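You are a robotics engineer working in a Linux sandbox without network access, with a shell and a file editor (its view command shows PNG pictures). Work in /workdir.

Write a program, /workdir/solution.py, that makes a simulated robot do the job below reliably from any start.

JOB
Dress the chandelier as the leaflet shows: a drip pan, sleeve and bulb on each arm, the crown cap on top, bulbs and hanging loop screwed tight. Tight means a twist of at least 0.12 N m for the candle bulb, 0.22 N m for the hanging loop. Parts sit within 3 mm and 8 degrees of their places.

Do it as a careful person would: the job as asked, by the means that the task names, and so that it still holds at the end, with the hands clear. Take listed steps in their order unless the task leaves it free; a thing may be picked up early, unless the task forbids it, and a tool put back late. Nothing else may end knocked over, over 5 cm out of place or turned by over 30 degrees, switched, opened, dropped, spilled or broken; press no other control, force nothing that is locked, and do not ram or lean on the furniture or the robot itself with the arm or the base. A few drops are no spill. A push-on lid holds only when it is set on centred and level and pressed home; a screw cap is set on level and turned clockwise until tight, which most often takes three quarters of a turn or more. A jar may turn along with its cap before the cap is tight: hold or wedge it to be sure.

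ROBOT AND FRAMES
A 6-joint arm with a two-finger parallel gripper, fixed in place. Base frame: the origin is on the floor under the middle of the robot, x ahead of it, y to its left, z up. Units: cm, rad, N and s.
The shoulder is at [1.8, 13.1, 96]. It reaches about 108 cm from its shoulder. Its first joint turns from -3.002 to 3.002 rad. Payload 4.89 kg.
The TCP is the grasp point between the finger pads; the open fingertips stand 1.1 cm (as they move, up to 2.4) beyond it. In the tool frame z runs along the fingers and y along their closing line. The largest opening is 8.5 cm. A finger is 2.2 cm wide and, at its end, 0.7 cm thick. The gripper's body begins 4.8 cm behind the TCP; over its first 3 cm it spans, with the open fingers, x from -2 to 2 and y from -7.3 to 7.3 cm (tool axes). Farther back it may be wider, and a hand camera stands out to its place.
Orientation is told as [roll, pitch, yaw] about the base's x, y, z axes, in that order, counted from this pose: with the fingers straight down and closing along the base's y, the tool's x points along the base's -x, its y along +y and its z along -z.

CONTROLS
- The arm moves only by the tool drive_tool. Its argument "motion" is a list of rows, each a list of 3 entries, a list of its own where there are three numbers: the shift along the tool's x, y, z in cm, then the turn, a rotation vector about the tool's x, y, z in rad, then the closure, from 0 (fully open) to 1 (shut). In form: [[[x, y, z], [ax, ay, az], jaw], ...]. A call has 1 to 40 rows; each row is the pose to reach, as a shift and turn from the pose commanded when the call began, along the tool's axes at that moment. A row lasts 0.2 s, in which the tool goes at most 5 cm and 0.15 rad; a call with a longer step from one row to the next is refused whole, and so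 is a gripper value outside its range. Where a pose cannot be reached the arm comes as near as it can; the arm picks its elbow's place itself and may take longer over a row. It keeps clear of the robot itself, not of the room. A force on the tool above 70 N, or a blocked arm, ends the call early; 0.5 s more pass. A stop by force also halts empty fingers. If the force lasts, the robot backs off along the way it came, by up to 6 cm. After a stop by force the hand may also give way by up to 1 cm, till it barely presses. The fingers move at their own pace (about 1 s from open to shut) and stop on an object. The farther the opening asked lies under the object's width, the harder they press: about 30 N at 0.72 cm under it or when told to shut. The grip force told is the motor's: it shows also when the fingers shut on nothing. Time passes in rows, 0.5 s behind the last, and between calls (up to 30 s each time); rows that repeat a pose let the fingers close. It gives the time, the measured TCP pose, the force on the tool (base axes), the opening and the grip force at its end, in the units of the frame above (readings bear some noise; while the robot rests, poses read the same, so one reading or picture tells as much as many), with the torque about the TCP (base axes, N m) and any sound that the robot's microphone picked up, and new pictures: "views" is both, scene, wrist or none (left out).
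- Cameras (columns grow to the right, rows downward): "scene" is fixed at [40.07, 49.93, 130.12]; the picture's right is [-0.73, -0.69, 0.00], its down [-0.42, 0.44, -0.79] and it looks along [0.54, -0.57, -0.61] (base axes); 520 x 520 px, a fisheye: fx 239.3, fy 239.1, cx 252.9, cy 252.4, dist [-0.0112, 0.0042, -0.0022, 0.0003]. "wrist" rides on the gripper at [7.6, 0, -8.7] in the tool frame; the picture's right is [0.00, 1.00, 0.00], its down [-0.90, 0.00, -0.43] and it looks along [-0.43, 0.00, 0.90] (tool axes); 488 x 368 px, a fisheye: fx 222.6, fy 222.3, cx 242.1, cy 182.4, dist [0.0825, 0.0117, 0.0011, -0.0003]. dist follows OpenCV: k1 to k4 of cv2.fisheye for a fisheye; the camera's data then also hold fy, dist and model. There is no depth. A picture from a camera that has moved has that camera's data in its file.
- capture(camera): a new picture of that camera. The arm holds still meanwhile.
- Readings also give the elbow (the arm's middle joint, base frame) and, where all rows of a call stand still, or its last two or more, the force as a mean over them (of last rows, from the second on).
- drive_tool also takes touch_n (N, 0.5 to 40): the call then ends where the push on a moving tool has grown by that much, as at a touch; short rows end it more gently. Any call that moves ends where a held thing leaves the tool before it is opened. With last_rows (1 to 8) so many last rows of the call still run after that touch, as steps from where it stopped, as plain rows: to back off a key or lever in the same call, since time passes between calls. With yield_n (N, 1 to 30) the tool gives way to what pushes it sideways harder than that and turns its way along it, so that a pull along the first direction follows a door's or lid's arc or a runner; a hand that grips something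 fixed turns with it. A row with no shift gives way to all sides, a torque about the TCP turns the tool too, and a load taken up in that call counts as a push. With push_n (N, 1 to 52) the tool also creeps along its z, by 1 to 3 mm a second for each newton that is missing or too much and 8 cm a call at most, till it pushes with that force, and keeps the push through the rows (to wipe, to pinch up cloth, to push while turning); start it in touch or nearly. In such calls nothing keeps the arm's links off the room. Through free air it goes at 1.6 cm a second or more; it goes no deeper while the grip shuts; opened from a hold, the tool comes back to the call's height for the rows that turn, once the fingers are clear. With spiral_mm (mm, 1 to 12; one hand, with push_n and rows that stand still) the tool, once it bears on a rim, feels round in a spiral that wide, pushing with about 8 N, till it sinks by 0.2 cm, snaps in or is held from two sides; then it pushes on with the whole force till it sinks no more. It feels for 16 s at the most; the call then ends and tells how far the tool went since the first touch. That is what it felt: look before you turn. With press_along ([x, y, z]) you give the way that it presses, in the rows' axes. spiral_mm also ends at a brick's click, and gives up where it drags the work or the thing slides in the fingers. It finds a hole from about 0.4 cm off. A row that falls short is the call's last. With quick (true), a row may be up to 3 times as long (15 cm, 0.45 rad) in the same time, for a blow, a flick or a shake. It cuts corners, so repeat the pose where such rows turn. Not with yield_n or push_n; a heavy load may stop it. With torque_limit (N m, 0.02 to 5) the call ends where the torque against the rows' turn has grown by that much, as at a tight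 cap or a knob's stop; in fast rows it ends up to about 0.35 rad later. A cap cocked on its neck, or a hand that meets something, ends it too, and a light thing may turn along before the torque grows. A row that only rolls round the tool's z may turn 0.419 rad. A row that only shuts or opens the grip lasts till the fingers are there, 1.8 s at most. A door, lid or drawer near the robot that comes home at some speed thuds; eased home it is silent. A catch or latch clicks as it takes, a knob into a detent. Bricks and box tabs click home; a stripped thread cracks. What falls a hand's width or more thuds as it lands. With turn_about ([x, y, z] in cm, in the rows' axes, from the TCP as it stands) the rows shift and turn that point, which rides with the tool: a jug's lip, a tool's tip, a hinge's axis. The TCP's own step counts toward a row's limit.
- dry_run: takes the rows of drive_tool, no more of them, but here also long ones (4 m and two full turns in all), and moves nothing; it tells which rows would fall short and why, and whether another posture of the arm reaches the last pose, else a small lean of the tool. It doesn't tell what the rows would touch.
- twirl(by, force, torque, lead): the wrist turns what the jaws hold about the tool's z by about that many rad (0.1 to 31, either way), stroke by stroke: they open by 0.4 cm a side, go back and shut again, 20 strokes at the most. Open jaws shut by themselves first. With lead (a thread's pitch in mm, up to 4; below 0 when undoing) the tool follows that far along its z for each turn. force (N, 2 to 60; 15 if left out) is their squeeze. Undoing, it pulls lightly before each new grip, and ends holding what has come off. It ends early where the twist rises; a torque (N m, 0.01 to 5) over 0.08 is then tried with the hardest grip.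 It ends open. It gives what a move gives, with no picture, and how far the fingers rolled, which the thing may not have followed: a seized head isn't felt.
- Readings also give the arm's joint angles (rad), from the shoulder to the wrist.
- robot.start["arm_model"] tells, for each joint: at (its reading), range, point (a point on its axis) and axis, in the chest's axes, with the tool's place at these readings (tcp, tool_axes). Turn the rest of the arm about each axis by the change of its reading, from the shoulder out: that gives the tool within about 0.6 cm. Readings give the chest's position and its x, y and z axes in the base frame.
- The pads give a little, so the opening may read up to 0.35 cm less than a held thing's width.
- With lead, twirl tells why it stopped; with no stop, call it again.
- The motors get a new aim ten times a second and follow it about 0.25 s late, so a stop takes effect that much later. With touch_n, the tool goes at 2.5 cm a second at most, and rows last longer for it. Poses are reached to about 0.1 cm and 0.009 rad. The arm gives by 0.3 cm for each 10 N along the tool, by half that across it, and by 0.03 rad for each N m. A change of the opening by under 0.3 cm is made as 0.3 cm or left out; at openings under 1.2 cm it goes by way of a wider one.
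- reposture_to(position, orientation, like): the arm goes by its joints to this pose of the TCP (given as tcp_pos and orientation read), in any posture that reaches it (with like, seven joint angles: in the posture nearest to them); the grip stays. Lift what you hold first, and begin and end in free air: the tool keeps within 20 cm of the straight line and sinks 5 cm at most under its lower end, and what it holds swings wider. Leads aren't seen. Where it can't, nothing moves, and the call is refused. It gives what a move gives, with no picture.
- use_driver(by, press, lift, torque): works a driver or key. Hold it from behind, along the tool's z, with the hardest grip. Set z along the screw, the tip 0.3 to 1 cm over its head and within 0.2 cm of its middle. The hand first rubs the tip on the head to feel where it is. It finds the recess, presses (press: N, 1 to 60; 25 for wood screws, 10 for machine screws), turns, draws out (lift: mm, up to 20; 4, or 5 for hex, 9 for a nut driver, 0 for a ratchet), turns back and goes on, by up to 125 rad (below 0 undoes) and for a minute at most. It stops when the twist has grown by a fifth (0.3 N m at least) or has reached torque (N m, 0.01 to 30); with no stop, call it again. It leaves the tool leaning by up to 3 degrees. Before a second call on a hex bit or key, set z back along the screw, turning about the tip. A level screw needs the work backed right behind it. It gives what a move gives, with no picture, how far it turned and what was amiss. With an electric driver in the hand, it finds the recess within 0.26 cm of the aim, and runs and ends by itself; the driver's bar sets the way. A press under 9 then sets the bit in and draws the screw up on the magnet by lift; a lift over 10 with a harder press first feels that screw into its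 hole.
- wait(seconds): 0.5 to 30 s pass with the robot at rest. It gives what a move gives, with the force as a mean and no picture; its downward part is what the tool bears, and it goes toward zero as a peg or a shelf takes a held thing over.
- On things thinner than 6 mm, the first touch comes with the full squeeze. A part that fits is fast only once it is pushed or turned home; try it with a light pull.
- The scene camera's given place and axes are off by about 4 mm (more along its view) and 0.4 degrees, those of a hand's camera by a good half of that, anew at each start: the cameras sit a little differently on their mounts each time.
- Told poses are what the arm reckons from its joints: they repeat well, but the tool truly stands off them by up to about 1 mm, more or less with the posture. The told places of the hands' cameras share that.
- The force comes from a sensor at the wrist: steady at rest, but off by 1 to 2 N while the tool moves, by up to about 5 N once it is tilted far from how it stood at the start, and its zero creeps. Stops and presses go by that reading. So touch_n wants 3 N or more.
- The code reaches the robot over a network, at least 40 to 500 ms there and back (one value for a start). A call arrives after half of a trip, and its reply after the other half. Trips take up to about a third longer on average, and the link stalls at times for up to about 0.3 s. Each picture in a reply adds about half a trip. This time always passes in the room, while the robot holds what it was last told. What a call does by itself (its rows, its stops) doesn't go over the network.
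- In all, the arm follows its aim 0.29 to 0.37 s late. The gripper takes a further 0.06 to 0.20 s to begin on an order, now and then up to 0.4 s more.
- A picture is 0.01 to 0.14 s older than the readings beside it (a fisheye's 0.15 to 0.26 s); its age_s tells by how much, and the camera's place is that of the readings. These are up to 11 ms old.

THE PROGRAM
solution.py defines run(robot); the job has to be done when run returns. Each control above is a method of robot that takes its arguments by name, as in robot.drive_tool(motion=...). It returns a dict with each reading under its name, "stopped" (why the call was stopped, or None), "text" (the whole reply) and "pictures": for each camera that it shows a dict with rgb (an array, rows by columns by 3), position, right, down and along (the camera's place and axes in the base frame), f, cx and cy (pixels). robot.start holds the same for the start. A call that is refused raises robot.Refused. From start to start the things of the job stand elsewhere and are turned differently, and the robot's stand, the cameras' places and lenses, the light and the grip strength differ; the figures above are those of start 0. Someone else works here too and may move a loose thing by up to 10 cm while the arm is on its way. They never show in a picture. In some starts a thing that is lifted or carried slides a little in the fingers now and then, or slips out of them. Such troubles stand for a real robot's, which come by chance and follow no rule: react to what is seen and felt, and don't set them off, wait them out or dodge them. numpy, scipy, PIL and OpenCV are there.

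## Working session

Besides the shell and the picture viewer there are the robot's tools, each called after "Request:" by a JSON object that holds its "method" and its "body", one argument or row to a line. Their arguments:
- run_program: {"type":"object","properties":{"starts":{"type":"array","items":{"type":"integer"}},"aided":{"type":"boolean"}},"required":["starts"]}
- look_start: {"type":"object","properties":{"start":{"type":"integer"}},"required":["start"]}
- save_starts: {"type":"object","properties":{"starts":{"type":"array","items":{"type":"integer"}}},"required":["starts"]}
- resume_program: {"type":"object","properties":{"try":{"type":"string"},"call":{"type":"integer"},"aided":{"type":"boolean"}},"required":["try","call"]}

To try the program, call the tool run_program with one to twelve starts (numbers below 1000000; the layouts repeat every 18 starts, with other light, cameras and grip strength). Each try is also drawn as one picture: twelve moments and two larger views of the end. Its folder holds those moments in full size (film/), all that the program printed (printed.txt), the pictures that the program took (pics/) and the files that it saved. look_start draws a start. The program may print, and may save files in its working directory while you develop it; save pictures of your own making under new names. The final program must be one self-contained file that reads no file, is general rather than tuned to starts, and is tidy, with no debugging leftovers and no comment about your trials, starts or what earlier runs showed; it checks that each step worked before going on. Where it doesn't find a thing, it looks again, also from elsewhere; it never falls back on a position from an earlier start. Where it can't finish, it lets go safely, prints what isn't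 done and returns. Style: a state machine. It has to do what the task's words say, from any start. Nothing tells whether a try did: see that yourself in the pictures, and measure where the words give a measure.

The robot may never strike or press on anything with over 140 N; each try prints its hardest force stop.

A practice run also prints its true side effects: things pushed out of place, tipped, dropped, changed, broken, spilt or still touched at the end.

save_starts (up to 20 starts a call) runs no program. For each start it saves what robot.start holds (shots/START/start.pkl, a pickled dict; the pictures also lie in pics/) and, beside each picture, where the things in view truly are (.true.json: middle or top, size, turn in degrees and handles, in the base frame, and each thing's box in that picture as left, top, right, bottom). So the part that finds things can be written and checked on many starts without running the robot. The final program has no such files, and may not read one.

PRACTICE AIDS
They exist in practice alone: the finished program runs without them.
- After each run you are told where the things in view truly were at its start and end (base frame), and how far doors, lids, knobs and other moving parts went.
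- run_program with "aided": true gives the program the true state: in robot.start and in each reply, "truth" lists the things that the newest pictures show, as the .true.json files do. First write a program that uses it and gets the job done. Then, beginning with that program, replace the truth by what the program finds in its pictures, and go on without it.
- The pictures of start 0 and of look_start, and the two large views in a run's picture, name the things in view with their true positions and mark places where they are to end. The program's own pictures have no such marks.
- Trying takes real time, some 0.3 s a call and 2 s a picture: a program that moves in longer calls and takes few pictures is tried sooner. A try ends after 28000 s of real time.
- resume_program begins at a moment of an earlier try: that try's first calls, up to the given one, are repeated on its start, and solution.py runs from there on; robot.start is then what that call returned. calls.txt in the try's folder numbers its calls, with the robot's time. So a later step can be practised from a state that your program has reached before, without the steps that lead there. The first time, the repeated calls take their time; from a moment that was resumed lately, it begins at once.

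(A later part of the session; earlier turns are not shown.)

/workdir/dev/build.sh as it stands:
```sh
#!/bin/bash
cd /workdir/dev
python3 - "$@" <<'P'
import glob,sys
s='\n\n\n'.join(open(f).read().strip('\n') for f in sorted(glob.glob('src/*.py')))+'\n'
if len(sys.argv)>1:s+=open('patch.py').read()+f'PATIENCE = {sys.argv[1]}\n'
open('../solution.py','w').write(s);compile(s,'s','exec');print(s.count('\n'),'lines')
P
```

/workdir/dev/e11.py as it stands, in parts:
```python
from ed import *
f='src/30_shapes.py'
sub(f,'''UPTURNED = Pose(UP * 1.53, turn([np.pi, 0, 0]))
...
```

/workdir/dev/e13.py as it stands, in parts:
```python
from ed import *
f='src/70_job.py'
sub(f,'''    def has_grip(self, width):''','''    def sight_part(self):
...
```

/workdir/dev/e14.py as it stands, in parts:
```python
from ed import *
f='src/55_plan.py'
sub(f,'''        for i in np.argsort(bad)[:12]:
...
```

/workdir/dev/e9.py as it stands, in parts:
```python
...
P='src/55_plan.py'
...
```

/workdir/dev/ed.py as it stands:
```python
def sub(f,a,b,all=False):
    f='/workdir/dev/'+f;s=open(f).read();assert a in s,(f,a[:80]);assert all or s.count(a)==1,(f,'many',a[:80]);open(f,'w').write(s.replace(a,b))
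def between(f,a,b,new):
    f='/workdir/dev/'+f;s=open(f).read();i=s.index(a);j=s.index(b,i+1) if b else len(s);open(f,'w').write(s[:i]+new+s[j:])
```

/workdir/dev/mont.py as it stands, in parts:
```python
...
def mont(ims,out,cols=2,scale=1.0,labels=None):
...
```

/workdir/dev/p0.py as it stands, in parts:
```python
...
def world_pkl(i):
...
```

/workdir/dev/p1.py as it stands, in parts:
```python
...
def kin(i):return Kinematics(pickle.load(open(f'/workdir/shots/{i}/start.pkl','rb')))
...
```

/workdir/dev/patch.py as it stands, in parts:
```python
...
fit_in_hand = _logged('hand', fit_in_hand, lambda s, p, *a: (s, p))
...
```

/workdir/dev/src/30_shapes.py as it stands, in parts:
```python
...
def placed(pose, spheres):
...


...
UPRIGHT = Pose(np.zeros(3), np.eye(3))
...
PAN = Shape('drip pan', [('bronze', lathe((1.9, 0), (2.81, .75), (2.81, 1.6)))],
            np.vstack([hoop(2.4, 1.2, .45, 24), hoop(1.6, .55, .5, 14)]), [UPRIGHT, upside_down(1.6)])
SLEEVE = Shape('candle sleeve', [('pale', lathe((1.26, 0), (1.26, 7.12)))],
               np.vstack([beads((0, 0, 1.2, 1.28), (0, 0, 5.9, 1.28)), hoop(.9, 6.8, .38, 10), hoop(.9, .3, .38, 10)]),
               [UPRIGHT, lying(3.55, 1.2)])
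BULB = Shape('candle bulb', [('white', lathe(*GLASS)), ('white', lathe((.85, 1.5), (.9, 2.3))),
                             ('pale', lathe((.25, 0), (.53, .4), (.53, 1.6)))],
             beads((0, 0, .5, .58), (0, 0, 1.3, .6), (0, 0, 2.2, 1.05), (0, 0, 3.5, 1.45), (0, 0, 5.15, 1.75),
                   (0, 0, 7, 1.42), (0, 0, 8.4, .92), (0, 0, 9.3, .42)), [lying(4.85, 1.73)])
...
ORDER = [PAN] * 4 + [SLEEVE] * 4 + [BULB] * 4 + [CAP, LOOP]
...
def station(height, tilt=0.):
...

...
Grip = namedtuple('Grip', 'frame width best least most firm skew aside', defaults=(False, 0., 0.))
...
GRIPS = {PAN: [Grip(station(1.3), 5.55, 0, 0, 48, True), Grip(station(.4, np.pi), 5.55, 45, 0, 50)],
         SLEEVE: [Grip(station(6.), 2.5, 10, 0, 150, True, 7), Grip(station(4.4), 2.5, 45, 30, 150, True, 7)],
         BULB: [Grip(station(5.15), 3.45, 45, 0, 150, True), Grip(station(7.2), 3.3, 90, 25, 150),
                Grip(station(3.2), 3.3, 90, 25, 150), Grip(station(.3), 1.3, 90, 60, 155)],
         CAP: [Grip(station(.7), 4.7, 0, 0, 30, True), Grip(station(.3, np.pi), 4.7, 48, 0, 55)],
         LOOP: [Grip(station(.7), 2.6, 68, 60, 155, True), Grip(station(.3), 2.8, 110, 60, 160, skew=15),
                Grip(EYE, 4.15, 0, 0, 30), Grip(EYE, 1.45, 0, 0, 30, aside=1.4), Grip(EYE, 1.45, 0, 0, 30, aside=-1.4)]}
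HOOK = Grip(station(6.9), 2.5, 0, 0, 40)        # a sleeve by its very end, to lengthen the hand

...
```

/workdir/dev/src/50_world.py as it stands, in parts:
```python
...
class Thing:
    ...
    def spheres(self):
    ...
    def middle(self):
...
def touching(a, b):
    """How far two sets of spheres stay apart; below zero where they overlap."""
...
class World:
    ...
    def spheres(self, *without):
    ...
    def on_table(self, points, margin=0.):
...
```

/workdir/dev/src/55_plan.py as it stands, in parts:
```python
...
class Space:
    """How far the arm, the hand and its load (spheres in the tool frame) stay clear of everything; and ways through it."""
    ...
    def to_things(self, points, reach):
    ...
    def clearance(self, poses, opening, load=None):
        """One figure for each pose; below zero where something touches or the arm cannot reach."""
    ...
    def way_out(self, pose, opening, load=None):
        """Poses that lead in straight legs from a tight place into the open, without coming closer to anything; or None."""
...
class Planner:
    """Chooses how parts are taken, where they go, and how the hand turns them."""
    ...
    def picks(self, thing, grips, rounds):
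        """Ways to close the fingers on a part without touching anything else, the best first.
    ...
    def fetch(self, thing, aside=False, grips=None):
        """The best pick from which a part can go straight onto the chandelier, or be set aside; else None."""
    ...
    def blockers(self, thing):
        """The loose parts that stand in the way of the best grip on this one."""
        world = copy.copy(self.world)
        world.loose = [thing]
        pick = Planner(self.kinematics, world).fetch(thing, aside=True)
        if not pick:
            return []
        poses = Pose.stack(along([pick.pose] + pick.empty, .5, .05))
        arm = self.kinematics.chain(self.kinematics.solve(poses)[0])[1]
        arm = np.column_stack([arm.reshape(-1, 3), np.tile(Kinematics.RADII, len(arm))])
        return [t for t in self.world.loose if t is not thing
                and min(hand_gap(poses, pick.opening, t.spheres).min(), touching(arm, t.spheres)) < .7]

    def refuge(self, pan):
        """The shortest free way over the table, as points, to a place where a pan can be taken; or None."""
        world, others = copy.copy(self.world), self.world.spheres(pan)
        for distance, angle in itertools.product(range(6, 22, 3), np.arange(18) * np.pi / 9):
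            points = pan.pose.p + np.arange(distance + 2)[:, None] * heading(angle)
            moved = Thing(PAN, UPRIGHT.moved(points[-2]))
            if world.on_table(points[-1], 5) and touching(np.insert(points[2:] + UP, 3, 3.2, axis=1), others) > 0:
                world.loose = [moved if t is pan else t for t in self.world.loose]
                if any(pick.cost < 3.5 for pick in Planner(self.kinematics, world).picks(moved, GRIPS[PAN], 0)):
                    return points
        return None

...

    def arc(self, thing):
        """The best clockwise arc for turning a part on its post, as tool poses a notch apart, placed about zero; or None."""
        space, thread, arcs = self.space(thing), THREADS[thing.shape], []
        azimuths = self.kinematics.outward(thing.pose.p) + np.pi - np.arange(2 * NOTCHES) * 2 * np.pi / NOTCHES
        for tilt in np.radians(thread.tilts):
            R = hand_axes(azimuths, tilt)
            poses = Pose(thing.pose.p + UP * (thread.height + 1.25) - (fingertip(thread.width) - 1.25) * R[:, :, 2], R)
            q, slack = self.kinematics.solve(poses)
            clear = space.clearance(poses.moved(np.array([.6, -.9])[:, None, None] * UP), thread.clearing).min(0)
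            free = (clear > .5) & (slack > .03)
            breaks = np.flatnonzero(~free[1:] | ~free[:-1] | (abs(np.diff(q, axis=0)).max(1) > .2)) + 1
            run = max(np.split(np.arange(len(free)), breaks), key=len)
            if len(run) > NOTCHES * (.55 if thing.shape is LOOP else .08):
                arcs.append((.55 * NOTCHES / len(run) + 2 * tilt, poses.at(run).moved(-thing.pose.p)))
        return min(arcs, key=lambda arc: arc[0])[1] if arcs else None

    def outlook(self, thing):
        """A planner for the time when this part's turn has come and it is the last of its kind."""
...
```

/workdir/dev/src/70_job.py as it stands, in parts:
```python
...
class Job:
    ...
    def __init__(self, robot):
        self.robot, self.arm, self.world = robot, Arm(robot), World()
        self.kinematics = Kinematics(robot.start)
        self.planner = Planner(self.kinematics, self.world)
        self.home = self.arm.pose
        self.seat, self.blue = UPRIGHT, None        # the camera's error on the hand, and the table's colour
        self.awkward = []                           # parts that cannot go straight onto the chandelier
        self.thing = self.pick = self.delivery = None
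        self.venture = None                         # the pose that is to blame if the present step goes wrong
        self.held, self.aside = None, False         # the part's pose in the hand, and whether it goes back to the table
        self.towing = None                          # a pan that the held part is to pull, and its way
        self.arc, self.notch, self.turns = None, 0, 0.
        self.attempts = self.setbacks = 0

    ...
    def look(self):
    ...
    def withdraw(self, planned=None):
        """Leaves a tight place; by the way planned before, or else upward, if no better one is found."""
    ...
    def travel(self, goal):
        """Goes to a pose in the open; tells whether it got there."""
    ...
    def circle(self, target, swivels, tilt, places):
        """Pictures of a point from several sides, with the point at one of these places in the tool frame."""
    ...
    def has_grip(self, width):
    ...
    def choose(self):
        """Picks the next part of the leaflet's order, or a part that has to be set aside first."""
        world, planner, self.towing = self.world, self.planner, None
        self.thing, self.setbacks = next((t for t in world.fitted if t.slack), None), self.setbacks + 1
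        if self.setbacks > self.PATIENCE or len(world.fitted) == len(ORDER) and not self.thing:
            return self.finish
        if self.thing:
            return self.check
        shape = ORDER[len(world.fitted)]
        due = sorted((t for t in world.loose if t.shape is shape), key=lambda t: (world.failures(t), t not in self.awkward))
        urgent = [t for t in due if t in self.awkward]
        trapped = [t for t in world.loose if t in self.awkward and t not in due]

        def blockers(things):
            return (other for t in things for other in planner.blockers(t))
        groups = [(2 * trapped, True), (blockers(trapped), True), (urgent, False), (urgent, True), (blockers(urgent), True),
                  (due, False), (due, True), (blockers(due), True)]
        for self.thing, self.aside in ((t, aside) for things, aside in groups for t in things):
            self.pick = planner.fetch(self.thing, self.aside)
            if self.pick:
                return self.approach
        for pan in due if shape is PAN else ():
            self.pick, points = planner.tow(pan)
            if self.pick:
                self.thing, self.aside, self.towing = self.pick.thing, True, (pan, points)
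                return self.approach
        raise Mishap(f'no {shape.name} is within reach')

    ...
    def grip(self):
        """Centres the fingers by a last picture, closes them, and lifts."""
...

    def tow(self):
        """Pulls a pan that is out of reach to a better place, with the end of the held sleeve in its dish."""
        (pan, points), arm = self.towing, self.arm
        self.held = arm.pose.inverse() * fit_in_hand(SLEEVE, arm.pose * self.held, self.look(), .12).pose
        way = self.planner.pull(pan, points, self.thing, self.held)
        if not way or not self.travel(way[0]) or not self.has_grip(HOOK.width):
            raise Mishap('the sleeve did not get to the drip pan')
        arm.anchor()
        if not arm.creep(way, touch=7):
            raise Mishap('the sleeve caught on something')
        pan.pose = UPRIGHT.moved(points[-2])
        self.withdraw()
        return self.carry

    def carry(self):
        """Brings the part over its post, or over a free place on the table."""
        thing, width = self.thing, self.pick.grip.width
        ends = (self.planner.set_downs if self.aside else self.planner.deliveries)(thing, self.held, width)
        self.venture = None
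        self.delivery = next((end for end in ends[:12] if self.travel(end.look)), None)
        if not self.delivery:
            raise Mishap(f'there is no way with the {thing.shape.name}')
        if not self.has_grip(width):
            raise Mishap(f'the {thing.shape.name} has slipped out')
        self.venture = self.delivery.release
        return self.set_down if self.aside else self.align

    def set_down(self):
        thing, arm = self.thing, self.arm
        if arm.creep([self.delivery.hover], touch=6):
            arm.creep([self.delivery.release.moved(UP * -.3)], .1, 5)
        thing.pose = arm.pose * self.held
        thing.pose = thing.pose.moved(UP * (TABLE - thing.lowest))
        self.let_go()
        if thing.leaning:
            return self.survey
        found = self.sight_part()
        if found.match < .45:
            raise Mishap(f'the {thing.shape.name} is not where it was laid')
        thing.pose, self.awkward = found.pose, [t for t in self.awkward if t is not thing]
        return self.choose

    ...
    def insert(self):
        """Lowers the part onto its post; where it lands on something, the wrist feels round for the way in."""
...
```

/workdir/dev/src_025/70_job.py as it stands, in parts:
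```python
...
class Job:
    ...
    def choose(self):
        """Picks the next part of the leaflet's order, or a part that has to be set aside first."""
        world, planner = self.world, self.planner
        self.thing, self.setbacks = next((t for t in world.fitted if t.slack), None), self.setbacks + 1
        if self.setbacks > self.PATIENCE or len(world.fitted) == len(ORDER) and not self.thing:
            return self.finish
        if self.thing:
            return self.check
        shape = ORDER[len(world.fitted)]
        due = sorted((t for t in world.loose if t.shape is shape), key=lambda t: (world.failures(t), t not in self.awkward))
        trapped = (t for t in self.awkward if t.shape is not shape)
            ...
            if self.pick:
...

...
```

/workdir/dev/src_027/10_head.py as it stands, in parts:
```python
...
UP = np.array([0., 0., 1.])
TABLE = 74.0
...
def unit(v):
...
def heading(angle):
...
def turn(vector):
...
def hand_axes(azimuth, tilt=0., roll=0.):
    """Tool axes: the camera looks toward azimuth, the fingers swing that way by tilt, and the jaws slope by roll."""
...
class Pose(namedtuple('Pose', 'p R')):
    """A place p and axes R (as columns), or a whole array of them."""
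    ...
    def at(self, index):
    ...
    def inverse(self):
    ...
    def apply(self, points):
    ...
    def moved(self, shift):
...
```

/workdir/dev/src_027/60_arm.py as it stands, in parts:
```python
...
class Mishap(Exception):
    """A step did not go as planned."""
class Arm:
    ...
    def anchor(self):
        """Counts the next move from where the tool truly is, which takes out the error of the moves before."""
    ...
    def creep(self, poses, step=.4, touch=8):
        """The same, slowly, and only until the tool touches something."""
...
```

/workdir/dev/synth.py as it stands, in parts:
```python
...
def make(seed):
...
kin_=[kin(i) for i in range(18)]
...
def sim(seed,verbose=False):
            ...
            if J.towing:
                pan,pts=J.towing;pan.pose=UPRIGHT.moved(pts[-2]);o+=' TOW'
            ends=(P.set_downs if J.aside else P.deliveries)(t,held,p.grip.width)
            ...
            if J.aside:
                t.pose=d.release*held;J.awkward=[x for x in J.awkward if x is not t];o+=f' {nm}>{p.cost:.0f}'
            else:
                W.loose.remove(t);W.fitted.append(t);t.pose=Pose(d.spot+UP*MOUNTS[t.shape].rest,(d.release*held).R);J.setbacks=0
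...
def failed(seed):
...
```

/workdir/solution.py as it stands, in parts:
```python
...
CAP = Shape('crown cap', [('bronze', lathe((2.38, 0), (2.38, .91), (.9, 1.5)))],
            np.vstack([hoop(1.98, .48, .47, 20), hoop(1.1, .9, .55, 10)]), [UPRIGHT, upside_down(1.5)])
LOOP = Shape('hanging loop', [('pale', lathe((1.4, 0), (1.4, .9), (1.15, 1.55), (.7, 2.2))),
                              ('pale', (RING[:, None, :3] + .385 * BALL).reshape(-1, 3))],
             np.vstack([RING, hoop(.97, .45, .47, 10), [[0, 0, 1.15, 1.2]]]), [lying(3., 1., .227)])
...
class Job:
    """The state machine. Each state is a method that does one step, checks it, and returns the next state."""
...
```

```bash
cd /workdir/dev; ps aux | grep "synth.py" | grep -v grep | wc -l; cat s1.txt s2.txt | wc -l; cat s1.txt s2.txt | grep -E "FAIL|!|TOW|NOOUT|Error"
```

```text
1
146
112 D81 FAIL [([6.0, -8.0], 91)]  !no crown cap is within reach 159s
124 D78 FAIL [([11.0, -20.0], 101)]  b>1 b>1 b>1 !no candle bulb is within reach 206s
128 D72 ok  b>1 b>1 TOW s>1 57s
170 D77 FAIL [([1.0, -16.0], 86)]  !no crown cap is within reach 125s
182 D71 FAIL [([14.0, -15.0], 91)]  l>4 c>1 !no crown cap is within reach 25s
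103 D84 FAIL [([6.0, -16.0], 98)]  b>1 b>8 !no candle bulb is within reach 321s
109 D82 FAIL [([13.0, -2.0], 92)]  b>9 !no drip pan is within reach 102s
163 D70 FAIL [([30.0, 20.0], 102)]  b>2 b>1 l>1 p>11 !no drip pan is within reach 50s
165 D84 FAIL [([8.0, -13.0], 99)]  b>2 l>2 c>6 b>4 p>9 !no candle bulb is within reach 520s
175 D79 FAIL [([10.0, -16.0], 97)]  b>1 b>1 !no crown cap is within reach 88s
227 D74 FAIL [([5.0, -26.0], 100)]  b>6 b>3 c>5 p>5 !no hanging loop is within reach 179s
```

```bash
cd /workdir/dev; pkill -f "synth.py"; cat > e15.py <<'E'
from ed import *
sub('src/30_shapes.py',"CAP: [Grip(station(.7), 4.7, 0, 0, 30, True), ","CAP: [Grip(station(.7), 4.7, 0, 0, 30, True), Grip(station(.9), 4.7, 30, 30, 55), ")
E
python3 e15.py; cat > g5.py <<'E'
from synth import *
for s in eval(sys.argv[1]):
    i,F=failed(s);t=[t for t in F.loose if t.shape is ORDER[len(F.fitted)]][0]
    _,W=make(s);t=min(W.loose,key=lambda x:np.linalg.norm(x.middle-t.middle));P=Planner(kin_[i],W);p0=t.pose;mid=t.middle
    k=P.fetch(t,True);print(s,t.shape.name,'fetch',k and round(k.cost,1),flush=True)
    W.loose=[t];im=top(W,7);T=W.table.inverse();others=W.spheres(t)
    f=lambda p:(int((p[0]+64)*7),int((40-p[1])*7))
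    for dx in range(-15,16,3):
        for dy in range(-12,10,3):
            t.pose=p0.moved(W.table.R@(dx,dy,0))
            if touching(t.spheres,others)<0:continue
            K=P.picks(t,GRIPS[t.shape],0);c=K[0].cost if K else 99
            cv2.circle(im,f(T.apply(t.middle)),4,(0,200,0) if c<5 else (0,200,255) if c<99 else (0,0,255),-1)
    o=T.apply(kin_[i].origin);m=T.apply(mid);cv2.line(im,f(o),f(m),(255,0,0),1);c=f(m);im=cv2.copyMakeBorder(im,250,250,250,250,0)
    cv2.imwrite(f'/tmp/fm{s}.png',im[c[1]+90:c[1]+490,c[0]+50:c[0]+450])
E
./par.sh g5.py "[112,124,170,182,103,14]" "[109,163,165,175,227,50]"; python3 -c "
import cv2;from mont import mont
L=[112,124,170,182,103,14,109,163,165,175,227,50];mont([cv2.imread(f'/tmp/fm{s}.png') for s in L],'m.png',4,1,[str(s) for s in L])"
```

```text
112 crown cap fetch None
124 candle bulb fetch None
170 crown cap fetch 2.6
182 crown cap fetch 1.0
103 candle bulb fetch None
14 candle bulb fetch None
109 drip pan fetch None
163 drip pan fetch None
165 candle bulb fetch None
175 crown cap fetch None
227 hanging loop fetch None
50 candle bulb fetch None
```

View /workdir/dev/m.png

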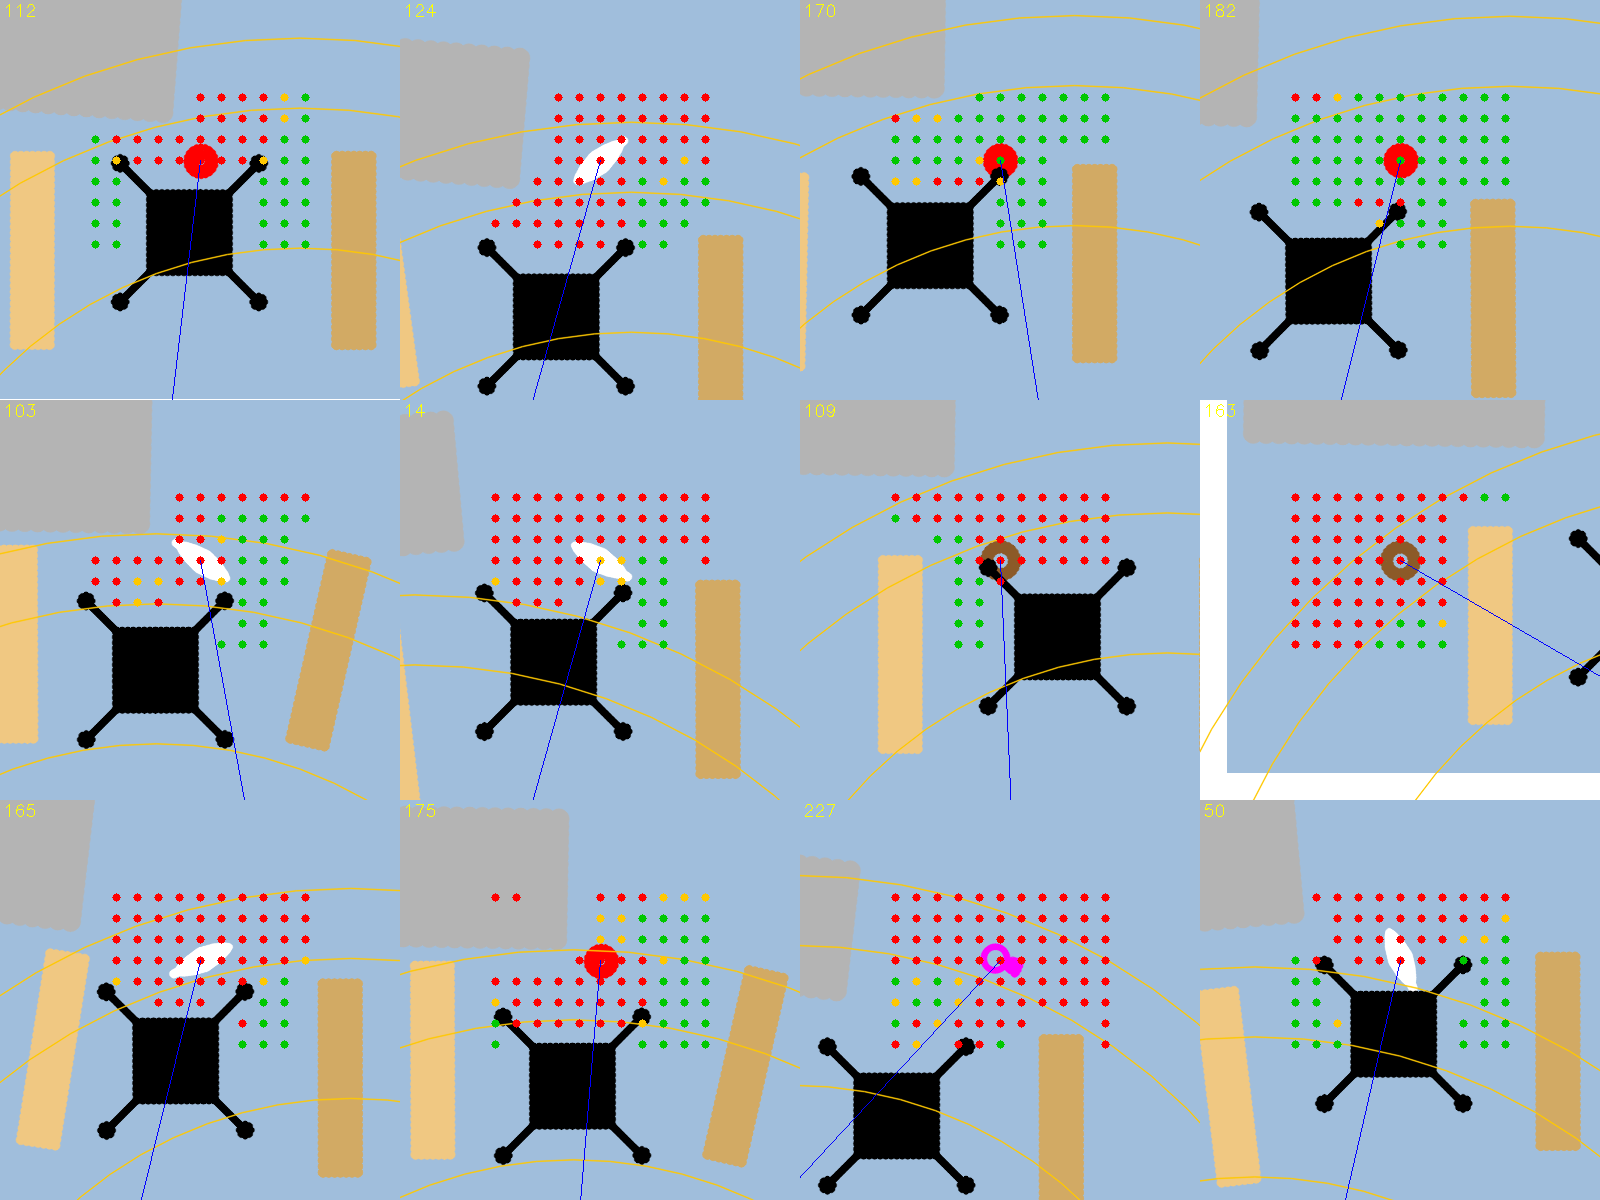

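```bash
cd /workdir/dev; cp -r src src_028; cat > e16.py <<'E'
from ed import *
sub('src/30_shapes.py',"HOOK = Grip(station(6.9), 2.5, 0, 0, 40)        # a sleeve by its very end, to lengthen the hand",
"# A sleeve is taken by its very end, straight or slanting, to lengthen the hand.\nHOOKS = [Grip(station(6.9), 2.5, pitch, abs(pitch) - 15, abs(pitch) + 15) for pitch in (0, 40, -40, 70, -70)]")
f='src/55_plan.py'
between(f,'    def refuge(self, pan):','    def arc(self','''    def shoves(self, thing):
        """Free ways over the table to where a part can be taken, the shortest first, as paths for the end of a sleeve.

        The sleeve leads a pan by its dish, and pushes any other part from behind; a bulb only goes sideways."""
        world, space, start = copy.copy(self.world), self.space(thing), thing.middle * (1, 1, 0) + UP * TABLE
        for distance, angle in itertools.product(range(6, 22, 3), np.arange(18) * np.pi / 9):
            way, moved = heading(angle), Thing(thing.shape, thing.pose.moved(distance * heading(angle)))
            swept = thing.spheres[:, :3] + np.arange(2, distance + 1)[:, None, None] * way
            if (thing.shape is BULB and abs(way @ thing.pose.R[:, 2]) > .55 or not world.on_table(moved.middle, 7)
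                    or (space.to_things(swept, 1.8) < thing.spheres[:, 3] + .15).any()):
                continue
            world.loose = [moved if t is thing else t for t in self.world.loose]
            if any(pick.cost < 4 for pick in Planner(self.kinematics, world).picks(moved, GRIPS[thing.shape], 0)):
                behind = next(back for back in np.arange(1, 9, .25) if touching(np.array([[*(start - back * way + UP), 1.3]]), thing.spheres) > 0)
                steps = np.arange(distance + 2) if thing.shape is PAN else np.arange(-1, distance + 1) - behind
                yield start + UP * .45 + steps[:, None] * way

    def pull(self, thing, points, sleeve, held):
        """Poses that bring the end of a held sleeve down at a part and lead it along these points; or None."""
        space, chance, load = self.space(thing, sleeve), self.world.chance, placed(held, SLEEVE.spheres)
        parts = hand_axes(*chance.uniform((-np.pi, -1, -1), (np.pi, 1, 1), (6000, 3)).T) * (1, -1, -1)
        paths, worst, steepest = [[]] * len(parts), np.full(len(parts), Space.FREE), .72 if thing.shape is PAN else .85
        for count, point in enumerate([points[0]] * 9 + list(points)):
            slope = np.hypot(parts[:, 0, 2], parts[:, 1, 2])
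            poses = Pose(point + 1.26 * slope[:, None] * UP, parts) * held.inverse()
            clear = np.where(slope < steepest, space.clearance(poses, SLEEVE_WIDTH, load), -9)
            if clear.max() < min(count - 6, 0) * .6:
                return None
            worst = np.minimum(worst, clear) if count > 8 else worst
            best = np.argsort(-clear - 2 * worst + chance.normal(0, .03, len(clear)))[:60]
            paths = [paths[i] + [poses.at(i)] * (count > 8) for i in best] * 15
            parts = turn(chance.normal(0, .03 if count > 5 else .1, (len(paths), 3))) @ np.tile(parts[best], (15, 1, 1))
            parts[:60], worst = poses.R[best] @ held.R, np.tile(worst[best], 15)
        way = worst[0] > 0 and self.space(sleeve).way_out(paths[0][0], SLEEVE_WIDTH, load)
        return way[::-1] + paths[0] if way else None

    def tow(self, thing):
        """For a part that is out of reach: the pick of a sleeve to move it with and the path of its end; or None."""
        sleeves, shoves = [t for t in self.world.loose if t.shape is SLEEVE and t not in (thing,)], None
        for hook in HOOKS:
            pick = next(filter(None, (self.fetch(sleeve, True, [hook]) for sleeve in sleeves)), None)
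            shoves = list(itertools.islice(self.shoves(thing), 8)) if pick and shoves is None else shoves
            for points in shoves if pick else ():
                if self.pull(thing, points, pick.thing, pick.pose.inverse() * pick.part):
                    return pick, points
        return None

''')
sub(f,'SLEEVE_WIDTH','HOOKS[0].width',all=True)
E
python3 e16.py; cat > g6.py <<'E'
from synth import *
for s in eval(sys.argv[1]):
    if s<0:W=world_pkl(12);i=12;kin_[12]=kin(12);t=min(W.loose,key=lambda x:np.linalg.norm(x.middle[:2]-(93,-58)))
    else:
        i,F=failed(s);t=[t for t in F.loose if t.shape is ORDER[len(F.fitted)]][0]
        _,W=make(s);t=min(W.loose,key=lambda x:np.linalg.norm(x.middle-t.middle))
    P=Planner(kin_[i],W);W.loose=[x for x in W.loose if x is t or np.linalg.norm(x.middle-t.middle)>16]
    t0=time.time();S=list(itertools.islice(P.shoves(t),8));t1=time.time();r=P.tow(t)
    print(s,t.shape.name,len(S),[len(x) for x in S],f'{t1-t0:.0f}s',r and (r[0].pitch,len(r[1])),f'{time.time()-t1:.0f}s',flush=True)
E
./par.sh g6.py "[-1,112,124,103,14]" "[109,163,165,175,227,50]"
```

```text
-1 drip pan 1 [17] 2s (np.float64(10.0), 17) 4s
112 crown cap 6 [14, 17, 20, 20, 23, 23] 3s None 72s
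124 candle bulb 3 [14, 17, 17] 1s (np.float64(0.0), 14) 2s
103 candle bulb 8 [8, 8, 8, 11, 11, 11, 14, 17] 1s (np.float64(0.0), 8) 2s
14 candle bulb 0 [] 1s None 2s
109 drip pan 8 [8, 8, 8, 8, 8, 11, 11, 11] 2s (np.float64(40.0), 8) 15s
163 drip pan 8 [11, 11, 14, 14, 14, 17, 17, 17] 2s (np.float64(0.0), 11) 3s
165 candle bulb 0 [] 1s None 2s
175 crown cap 8 [8, 11, 11, 14, 14, 14, 14, 17] 3s (np.float64(0.0), 8) 5s
227 hanging loop 5 [14, 17, 20, 20, 23] 7s (np.float64(0.0), 14) 9s
50 candle bulb 0 [] 1s None 2s
```

```bash
cd /workdir/dev; cat > e17.py <<'E'
from ed import *
f='src/55_plan.py'
between(f,'    def shoves(self','    def pull(self','''    def shoves(self, thing):
        """Free ways over the table to where a part can be taken, the surest first, as paths for the end of a sleeve.

        The sleeve leads a pan by its dish, and pushes any other part from behind; a bulb goes best sideways."""
        world, space, start = copy.copy(self.world), self.space(thing), thing.middle * (1, 1, 0) + UP * TABLE
        shifts = [distance * heading(angle) for distance in range(6, 25, 3) for angle in np.arange(24) * np.pi / 12]
        for shift in sorted(shifts, key=lambda v: np.linalg.norm(v) + abs(v @ thing.pose.R[:, 2])):
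            way, steps, moved = unit(shift), np.arange(round(np.linalg.norm(shift)) + 2), Thing(thing.shape, thing.pose.moved(shift))
            swept = thing.spheres[:, :3] + steps[2:, None, None] * way
            if not world.on_table(moved.middle, 7) or (space.to_things(swept, 1.8) < thing.spheres[:, 3]).any():
                continue
            world.loose = [moved if t is thing else t for t in self.world.loose]
            if any(pick.cost < 4.5 for pick in Planner(self.kinematics, world).picks(moved, GRIPS[thing.shape], 0)):
                behind = np.insert(start + UP - np.arange(0, 9, .25)[:, None] * way, 3, 2.2, axis=1)
                back = next(i / 4 for i, end in enumerate(behind) if touching(end[None], thing.spheres) > 0)
                yield start + UP * .45 + (steps - back * (thing.shape is not PAN))[:, None] * way

''')
sub(f,"t not in (thing,)","t is not thing")
f='src/70_job.py'
between(f,'''        def blockers(things):''','''        raise Mishap(f'no {shape.name} is within''','''        def blockers(things):
            return (other for t in things for other in planner.blockers(t))
        tactics = [(2 * trapped, 'aside'), (blockers(trapped), 'aside'), (trapped, 'tow'),
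                   (urgent, 'fit'), (urgent, 'aside'), (blockers(urgent), 'aside'), (urgent, 'tow'),
                   (due, 'fit'), (due, 'aside'), (blockers(due), 'aside'), (due, 'tow')]
        for thing, tactic in ((t, tactic) for things, tactic in tactics for t in things):
            self.aside = tactic != 'fit'
            self.pick, path = planner.tow(thing) if tactic == 'tow' else (planner.fetch(thing, self.aside), None)
            if self.pick:
                self.thing, self.towing = self.pick.thing, (thing, path) if tactic == 'tow' else None
                return self.approach
''')
sub(f,"world, planner, self.towing = self.world, self.planner, None","world, planner = self.world, self.planner")
between(f,'    def tow(self):','    def carry(self):','''    def tow(self):
        """Moves a part that is out of reach to a better place, with the end of the held sleeve."""
        (far, points), arm = self.towing, self.arm
        self.held = arm.pose.inverse() * fit_in_hand(SLEEVE, arm.pose * self.held, self.look(), .12).pose
        way = self.planner.pull(far, points, self.thing, self.held)
        if not way or not self.travel(way[0]) or not self.has_grip(self.pick.grip.width):
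            raise Mishap(f'the sleeve did not get to the {far.shape.name}')
        arm.anchor()
        if not arm.creep(way, touch=7):
            raise Mishap('the sleeve caught on something')
        far.pose = far.pose.moved(points[-2] - points[0])
        self.withdraw()
        return self.carry

''')
sub(f,"if thing.leaning:\n            return self.survey","if thing.leaning or self.towing:\n            return self.survey")
sub(f,"# a pan that the held part is to pull, and its way","# a part that the held sleeve is to move, and the sleeve's path")
sub('src/55_plan.py',"                    return pick, points\n        return None\n","                    return pick, points\n        return None, None\n")
sub('src/55_plan.py',"to move it with and the path of its end; or None.","to move it with, if there is one, and the path of its end.")
sub('g6.py',"r and (r[0]","r[0] and (r[0]")
sub('synth.py',"pan.pose=UPRIGHT.moved(pts[-2])","pan.pose=pan.pose.moved(pts[-2]-pts[0])")
sub('synth.py',"o+=f' {nm}>{p.cost:.0f}'","o+=f' {nm}>{p.cost:.0f}'\n                if J.towing:J.awkward=[t for t in W.loose if not P.outlook(t).fetch(t)]")
E
python3 e17.py; ./par.sh g6.py "[-1,112,124,103,14]" "[109,163,165,175,227,50]"
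```

```text
-1 drip pan 2 [17, 20] 2s (np.float64(10.0), 17) 4s
112 crown cap 8 [14, 14, 17, 17, 20, 20, 23, 26] 3s (np.float64(40.0), 14) 26s
124 candle bulb 8 [11, 14, 17, 17, 14, 17, 20, 20] 4s (np.float64(0.0), 11) 6s
103 candle bulb 8 [8, 8, 8, 8, 8, 11, 11, 8] 1s (np.float64(0.0), 8) 3s
14 candle bulb 7 [8, 8, 8, 11, 11, 11, 14] 3s (np.float64(40.0), 8) 20s
109 drip pan 8 [8, 8, 8, 8, 8, 8, 8, 11] 2s (np.float64(40.0), 8) 16s
163 drip pan 8 [11, 11, 11, 14, 14, 14, 17, 17] 2s (np.float64(0.0), 11) 3s
165 candle bulb 1 [14] 3s None 13s
175 crown cap 8 [8, 11, 11, 11, 14, 14, 14, 14] 3s (np.float64(0.0), 8) 5s
227 hanging loop 8 [14, 20, 17, 23, 20, 17, 23, 26] 8s (np.float64(0.0), 14) 11s
50 candle bulb 0 [] 3s None 4s
```

```bash
cd /workdir/dev; cat > patch4.py <<'E'
_rng = np.random.default_rng(int(time.time() * 1e6) % 99991)
_S['todo'] = [BULB, CAP, LOOP, BULB, PAN]
_shoves = Planner.shoves
Planner.shoves = lambda self, t: (p for p in _shoves(self, t) if len(p) >= 14)
def choose(self):
    if _S.get('last'):
        n, goal, was = _S.pop('last'); t = min((t for t in self.world.loose if t.shape.name == n), key=lambda t: np.linalg.norm(t.middle - goal))
        L('TOWED', n, 'from', was, 'meant', goal, 'is', t.middle, 'off', np.linalg.norm(t.middle - goal).round(1))
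    while _S['todo']:
        shape = _S['todo'].pop(0); c = [t for t in self.world.loose if t.shape is shape]; t = c[_rng.integers(len(c))]
        _rng.shuffle(HOOKS); self.pick, path = self.planner.tow(t)
        if self.pick:
            self.aside, self.thing, self.towing = True, self.pick.thing, (t, path); _S['last'] = (shape.name, t.middle + path[-2] - path[0], t.middle)
            L('PLAN', shape.name, 'hook', self.pick.pitch, 'along', abs(unit(path[-1] - path[0]) @ t.pose.R[:, 2]).round(2))
            return self.approach
    return self.finish
Job.choose = choose
E
./build.sh 8; cat patch4.py >> ../solution.py
```

```text
1753 lines
```

Request:
{"method": "run_program", "body": {
  "starts": [54,56,58,27],
  "aided": true
}}

```text
start 54: the program ran to its end; ended at 1003 s after 268 calls; force stops 0; side effects: none; picture: runs/029_start54/film.png
truly, at the start (base frame, cm): drip pan middle [74.1, 38.3, 74.8], turned 22.0 degrees; candle sleeve middle [65.7, 52.6, 77.5], turned 155.0 degrees; drip pan middle [61.1, 44.2, 74.8], turned 63.0 degrees; candle sleeve middle [64.7, 33.7, 77.5], turned 41.0 degrees; drip pan middle [72.0, 17.9, 74.8], turned -120.0 degrees; candle sleeve middle [59.8, 7.2, 77.5], turned 122.0 degrees; drip pan middle [50.2, 2.8, 74.8], turned -33.0 degrees; candle sleeve middle [79.3, 46.2, 77.5], turned 66.0 degrees; crown cap middle [57.8, -41.5, 74.7], turned -30.0 degrees; candle bulb middle [82.3, -11.0, 75.7], turned 140.0 degrees; candle bulb middle [51.7, -18.1, 75.7], turned 154.0 degrees; candle bulb middle [77.1, -8.8, 75.7], turned 31.0 degrees; candle bulb middle [87.5, 2.5, 75.7], turned 97.0 degrees; hanging loop middle [73.4, -39.2, 75.0], turned -5.0 degrees
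truly, at the end (base frame, cm): drip pan middle [74.1, 38.3, 74.8], turned 22.0 degrees; candle sleeve middle [65.7, 52.6, 77.5], turned 155.0 degrees; drip pan middle [61.1, 44.2, 74.8], turned 63.0 degrees; candle sleeve middle [64.7, 33.7, 77.5], turned 41.0 degrees; drip pan middle [83.1, 21.7, 74.8], turned -135.0 degrees; candle sleeve middle [61.3, -43.7, 75.1], turned 81.0 degrees; drip pan middle [50.2, 2.8, 74.8], turned -33.0 degrees; candle sleeve middle [71.1, -34.7, 77.5], turned -119.0 degrees; crown cap middle [60.7, -38.6, 74.7], turned -53.0 degrees; candle bulb middle [81.3, -5.9, 75.7], turned 102.0 degrees; candle bulb middle [51.7, -18.1, 75.7], turned 154.0 degrees; candle bulb middle [74.6, -4.5, 75.7], turned 121.0 degrees; candle bulb middle [87.5, 2.5, 75.7], turned 97.0 degrees; hanging loop middle [83.2, -38.0, 75.0], turned 44.0 degrees
Not done: a drip pan is not on.
Not done: a drip pan is not on.
Not done: a drip pan is not on.
Not done: a drip pan is not on.
Not done: a candle sleeve is not on.
Not done: a candle sleeve is not on.
Not done: a candle sleeve is not on.
Not done: a candle sleeve is not on.
Not done: a candle bulb is not on.
Not done: a candle bulb is not on.
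Not done: a candle bulb is not on.
Not done: a candle bulb is not on.
Not done: a crown cap is not on.
Not done: a hanging loop is not on.

start 56: the program ran to its end; ended at 1040 s after 302 calls; force stops 0; side effects: none; picture: runs/029_start56/film.png
truly, at the start (base frame, cm): drip pan middle [79.5, 15.4, 74.8], turned -10.0 degrees; candle sleeve middle [69.4, -5.3, 77.5], turned -115.0 degrees; drip pan middle [71.9, -14.0, 74.8], turned -77.0 degrees; candle sleeve middle [85.1, -19.7, 77.5], turned 162.0 degrees; drip pan middle [95.8, 4.2, 74.8], turned -98.0 degrees; candle sleeve middle [93.3, 12.1, 77.5], turned 30.0 degrees; drip pan middle [23.0, -33.8, 74.8], turned 136.0 degrees; candle sleeve middle [58.3, -7.3, 77.5], turned -37.0 degrees; crown cap middle [36.0, -44.2, 74.7], turned 5.0 degrees; candle bulb middle [57.6, -32.0, 75.7], turned -32.0 degrees; candle bulb middle [75.0, -27.6, 75.7], turned 37.0 degrees; candle bulb middle [28.5, -40.1, 75.7], turned -86.0 degrees; candle bulb middle [66.7, -29.2, 75.7], turned 144.0 degrees; hanging loop middle [52.8, -57.5, 75.0], turned -22.0 degrees
truly, at the end (base frame, cm): drip pan middle [79.5, 15.4, 74.8], turned -10.0 degrees; candle sleeve middle [69.4, -5.3, 77.5], turned -115.0 degrees; drip pan middle [71.9, -14.0, 74.8], turned -77.0 degrees; candle sleeve middle [85.1, -19.7, 77.5], turned 162.0 degrees; drip pan middle [95.8, 4.2, 74.8], turned -98.0 degrees; candle sleeve middle [64.5, -47.9, 77.5], turned 177.0 degrees; drip pan middle [26.0, -45.4, 74.8], turned 133.0 degrees; candle sleeve middle [58.3, -7.3, 77.5], turned -37.0 degrees; crown cap middle [31.8, -42.7, 74.7], turned -7.0 degrees; candle bulb middle [46.6, -24.7, 75.7], turned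 146.0 degrees; candle bulb middle [75.0, -27.6, 75.7], turned 37.0 degrees; candle bulb middle [17.0, -42.1, 75.7], turned 6.0 degrees; candle bulb middle [66.7, -29.2, 75.7], turned 144.0 degrees; hanging loop middle [50.8, -56.2, 75.0], turned -25.0 degrees
Not done: a drip pan is not on.
Not done: a drip pan is not on.
Not done: a drip pan is not on.
Not done: a drip pan is not on.
Not done: a candle sleeve is not on.
Not done: a candle sleeve is not on.
Not done: a candle sleeve is not on.
Not done: a candle sleeve is not on.
Not done: a candle bulb is not on.
Not done: a candle bulb is not on.
Not done: a candle bulb is not on.
Not done: a candle bulb is not on.
Not done: a crown cap is not on.
Not done: a hanging loop is not on.

start 58: the program ran to its end; ended at 697 s after 202 calls; force stops 0; side effects: none; picture: runs/029_start58/film.png
truly, at the start (base frame, cm): drip pan middle [90.7, -14.5, 74.8], turned -131.0 degrees; candle sleeve middle [69.9, -37.8, 77.5], turned -82.0 degrees; drip pan middle [87.0, 5.7, 74.8], turned 175.0 degrees; candle sleeve middle [78.2, -6.1, 77.5], turned 166.0 degrees; drip pan middle [50.5, -25.5, 74.8], turned 61.0 degrees; candle sleeve middle [63.6, -1.9, 77.5], turned -62.0 degrees; drip pan middle [24.9, -60.5, 74.8], turned -14.0 degrees; candle sleeve middle [65.9, -21.1, 77.5], turned 122.0 degrees; crown cap middle [60.2, -61.6, 74.7], turned -130.0 degrees; candle bulb middle [36.5, -27.4, 75.7], turned 73.0 degrees; candle bulb middle [39.7, -58.6, 75.7], turned -112.0 degrees; candle bulb middle [45.5, -18.2, 75.7], turned -121.0 degrees; candle bulb middle [42.2, -36.7, 75.7], turned -13.0 degrees; hanging loop middle [54.5, -42.5, 75.0], turned -138.0 degrees
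truly, at the end (base frame, cm): drip pan middle [90.7, -14.5, 74.8], turned -131.0 degrees; candle sleeve middle [69.9, -37.8, 77.5], turned -82.0 degrees; drip pan middle [87.0, 5.7, 74.8], turned 175.0 degrees; candle sleeve middle [35.3, -70.9, 77.5], turned 5.0 degrees; drip pan middle [58.1, -16.9, 74.8], turned 48.0 degrees; candle sleeve middle [63.6, -1.9, 77.5], turned -62.0 degrees; drip pan middle [24.9, -60.5, 74.8], turned -14.0 degrees; candle sleeve middle [65.9, -21.1, 77.5], turned 122.0 degrees; crown cap middle [59.3, -63.7, 74.7], turned -125.0 degrees; candle bulb middle [36.5, -27.4, 75.7], turned 73.0 degrees; candle bulb middle [39.7, -58.6, 75.7], turned -112.0 degrees; candle bulb middle [45.5, -18.2, 75.7], turned -121.0 degrees; candle bulb middle [42.2, -36.7, 75.7], turned -13.0 degrees; hanging loop middle [55.1, -44.0, 75.0], turned -116.0 degrees
Not done: a drip pan is not on.
Not done: a drip pan is not on.
Not done: a drip pan is not on.
Not done: a drip pan is not on.
Not done: a candle sleeve is not on.
Not done: a candle sleeve is not on.
Not done: a candle sleeve is not on.
Not done: a candle sleeve is not on.
Not done: a candle bulb is not on.
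Not done: a candle bulb is not on.
Not done: a candle bulb is not on.
Not done: a candle bulb is not on.
Not done: a crown cap is not on.
Not done: a hanging loop is not on.

start 27: the program ran to its end; ended at 1216 s after 324 calls; force stops 0; side effects: none; picture: runs/029_start27/film.png
truly, at the start (base frame, cm): drip pan middle [22.6, 61.4, 74.8], turned 40.0 degrees; candle sleeve middle [21.3, 48.3, 77.5], turned 66.0 degrees; drip pan middle [10.9, 70.1, 74.8], turned 176.0 degrees; candle sleeve middle [15.1, 75.6, 77.5], turned -38.0 degrees; drip pan middle [33.5, 73.0, 74.8], turned -145.0 degrees; candle sleeve middle [42.4, 55.2, 77.5], turned -9.0 degrees; drip pan middle [71.3, 15.5, 74.8], turned 0.0 degrees; candle sleeve middle [36.7, 53.4, 77.5], turned -26.0 degrees; crown cap middle [45.0, 38.0, 74.7], turned -50.0 degrees; candle bulb middle [86.5, 34.7, 75.7], turned 98.0 degrees; candle bulb middle [65.6, 6.9, 75.7], turned -109.0 degrees; candle bulb middle [50.5, 27.2, 75.7], turned 54.0 degrees; candle bulb middle [62.9, 58.0, 75.7], turned -171.0 degrees; hanging loop middle [75.4, 54.1, 75.0], turned 25.0 degrees
truly, at the end (base frame, cm): drip pan middle [16.4, 71.4, 74.8], turned 30.0 degrees; candle sleeve middle [21.3, 48.3, 77.5], turned 66.0 degrees; drip pan middle [10.9, 70.1, 74.8], turned 176.0 degrees; candle sleeve middle [83.4, 8.2, 77.5], turned -102.0 degrees; drip pan middle [33.5, 73.0, 74.8], turned -145.0 degrees; candle sleeve middle [42.4, 55.2, 77.5], turned -9.0 degrees; drip pan middle [71.3, 15.5, 74.8], turned 0.0 degrees; candle sleeve middle [36.7, 53.4, 77.5], turned -26.0 degrees; crown cap middle [42.7, 40.8, 74.7], turned -52.0 degrees; candle bulb middle [86.5, 34.7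, 75.7], turned 98.0 degrees; candle bulb middle [67.4, 11.4, 75.7], turned 69.0 degrees; candle bulb middle [44.0, 31.8, 75.7], turned -35.0 degrees; candle bulb middle [62.9, 58.0, 75.7], turned -171.0 degrees; hanging loop middle [69.4, 48.7, 75.0], turned -19.0 degrees
Not done: a drip pan is not on.
Not done: a drip pan is not on.
Not done: a drip pan is not on.
Not done: a drip pan is not on.
Not done: a candle sleeve is not on.
Not done: a candle sleeve is not on.
Not done: a candle sleeve is not on.
Not done: a candle sleeve is not on.
Not done: a candle bulb is not on.
Not done: a candle bulb is not on.
Not done: a candle bulb is not on.
Not done: a candle bulb is not on.
Not done: a crown cap is not on.
Not done: a hanging loop is not on.
```

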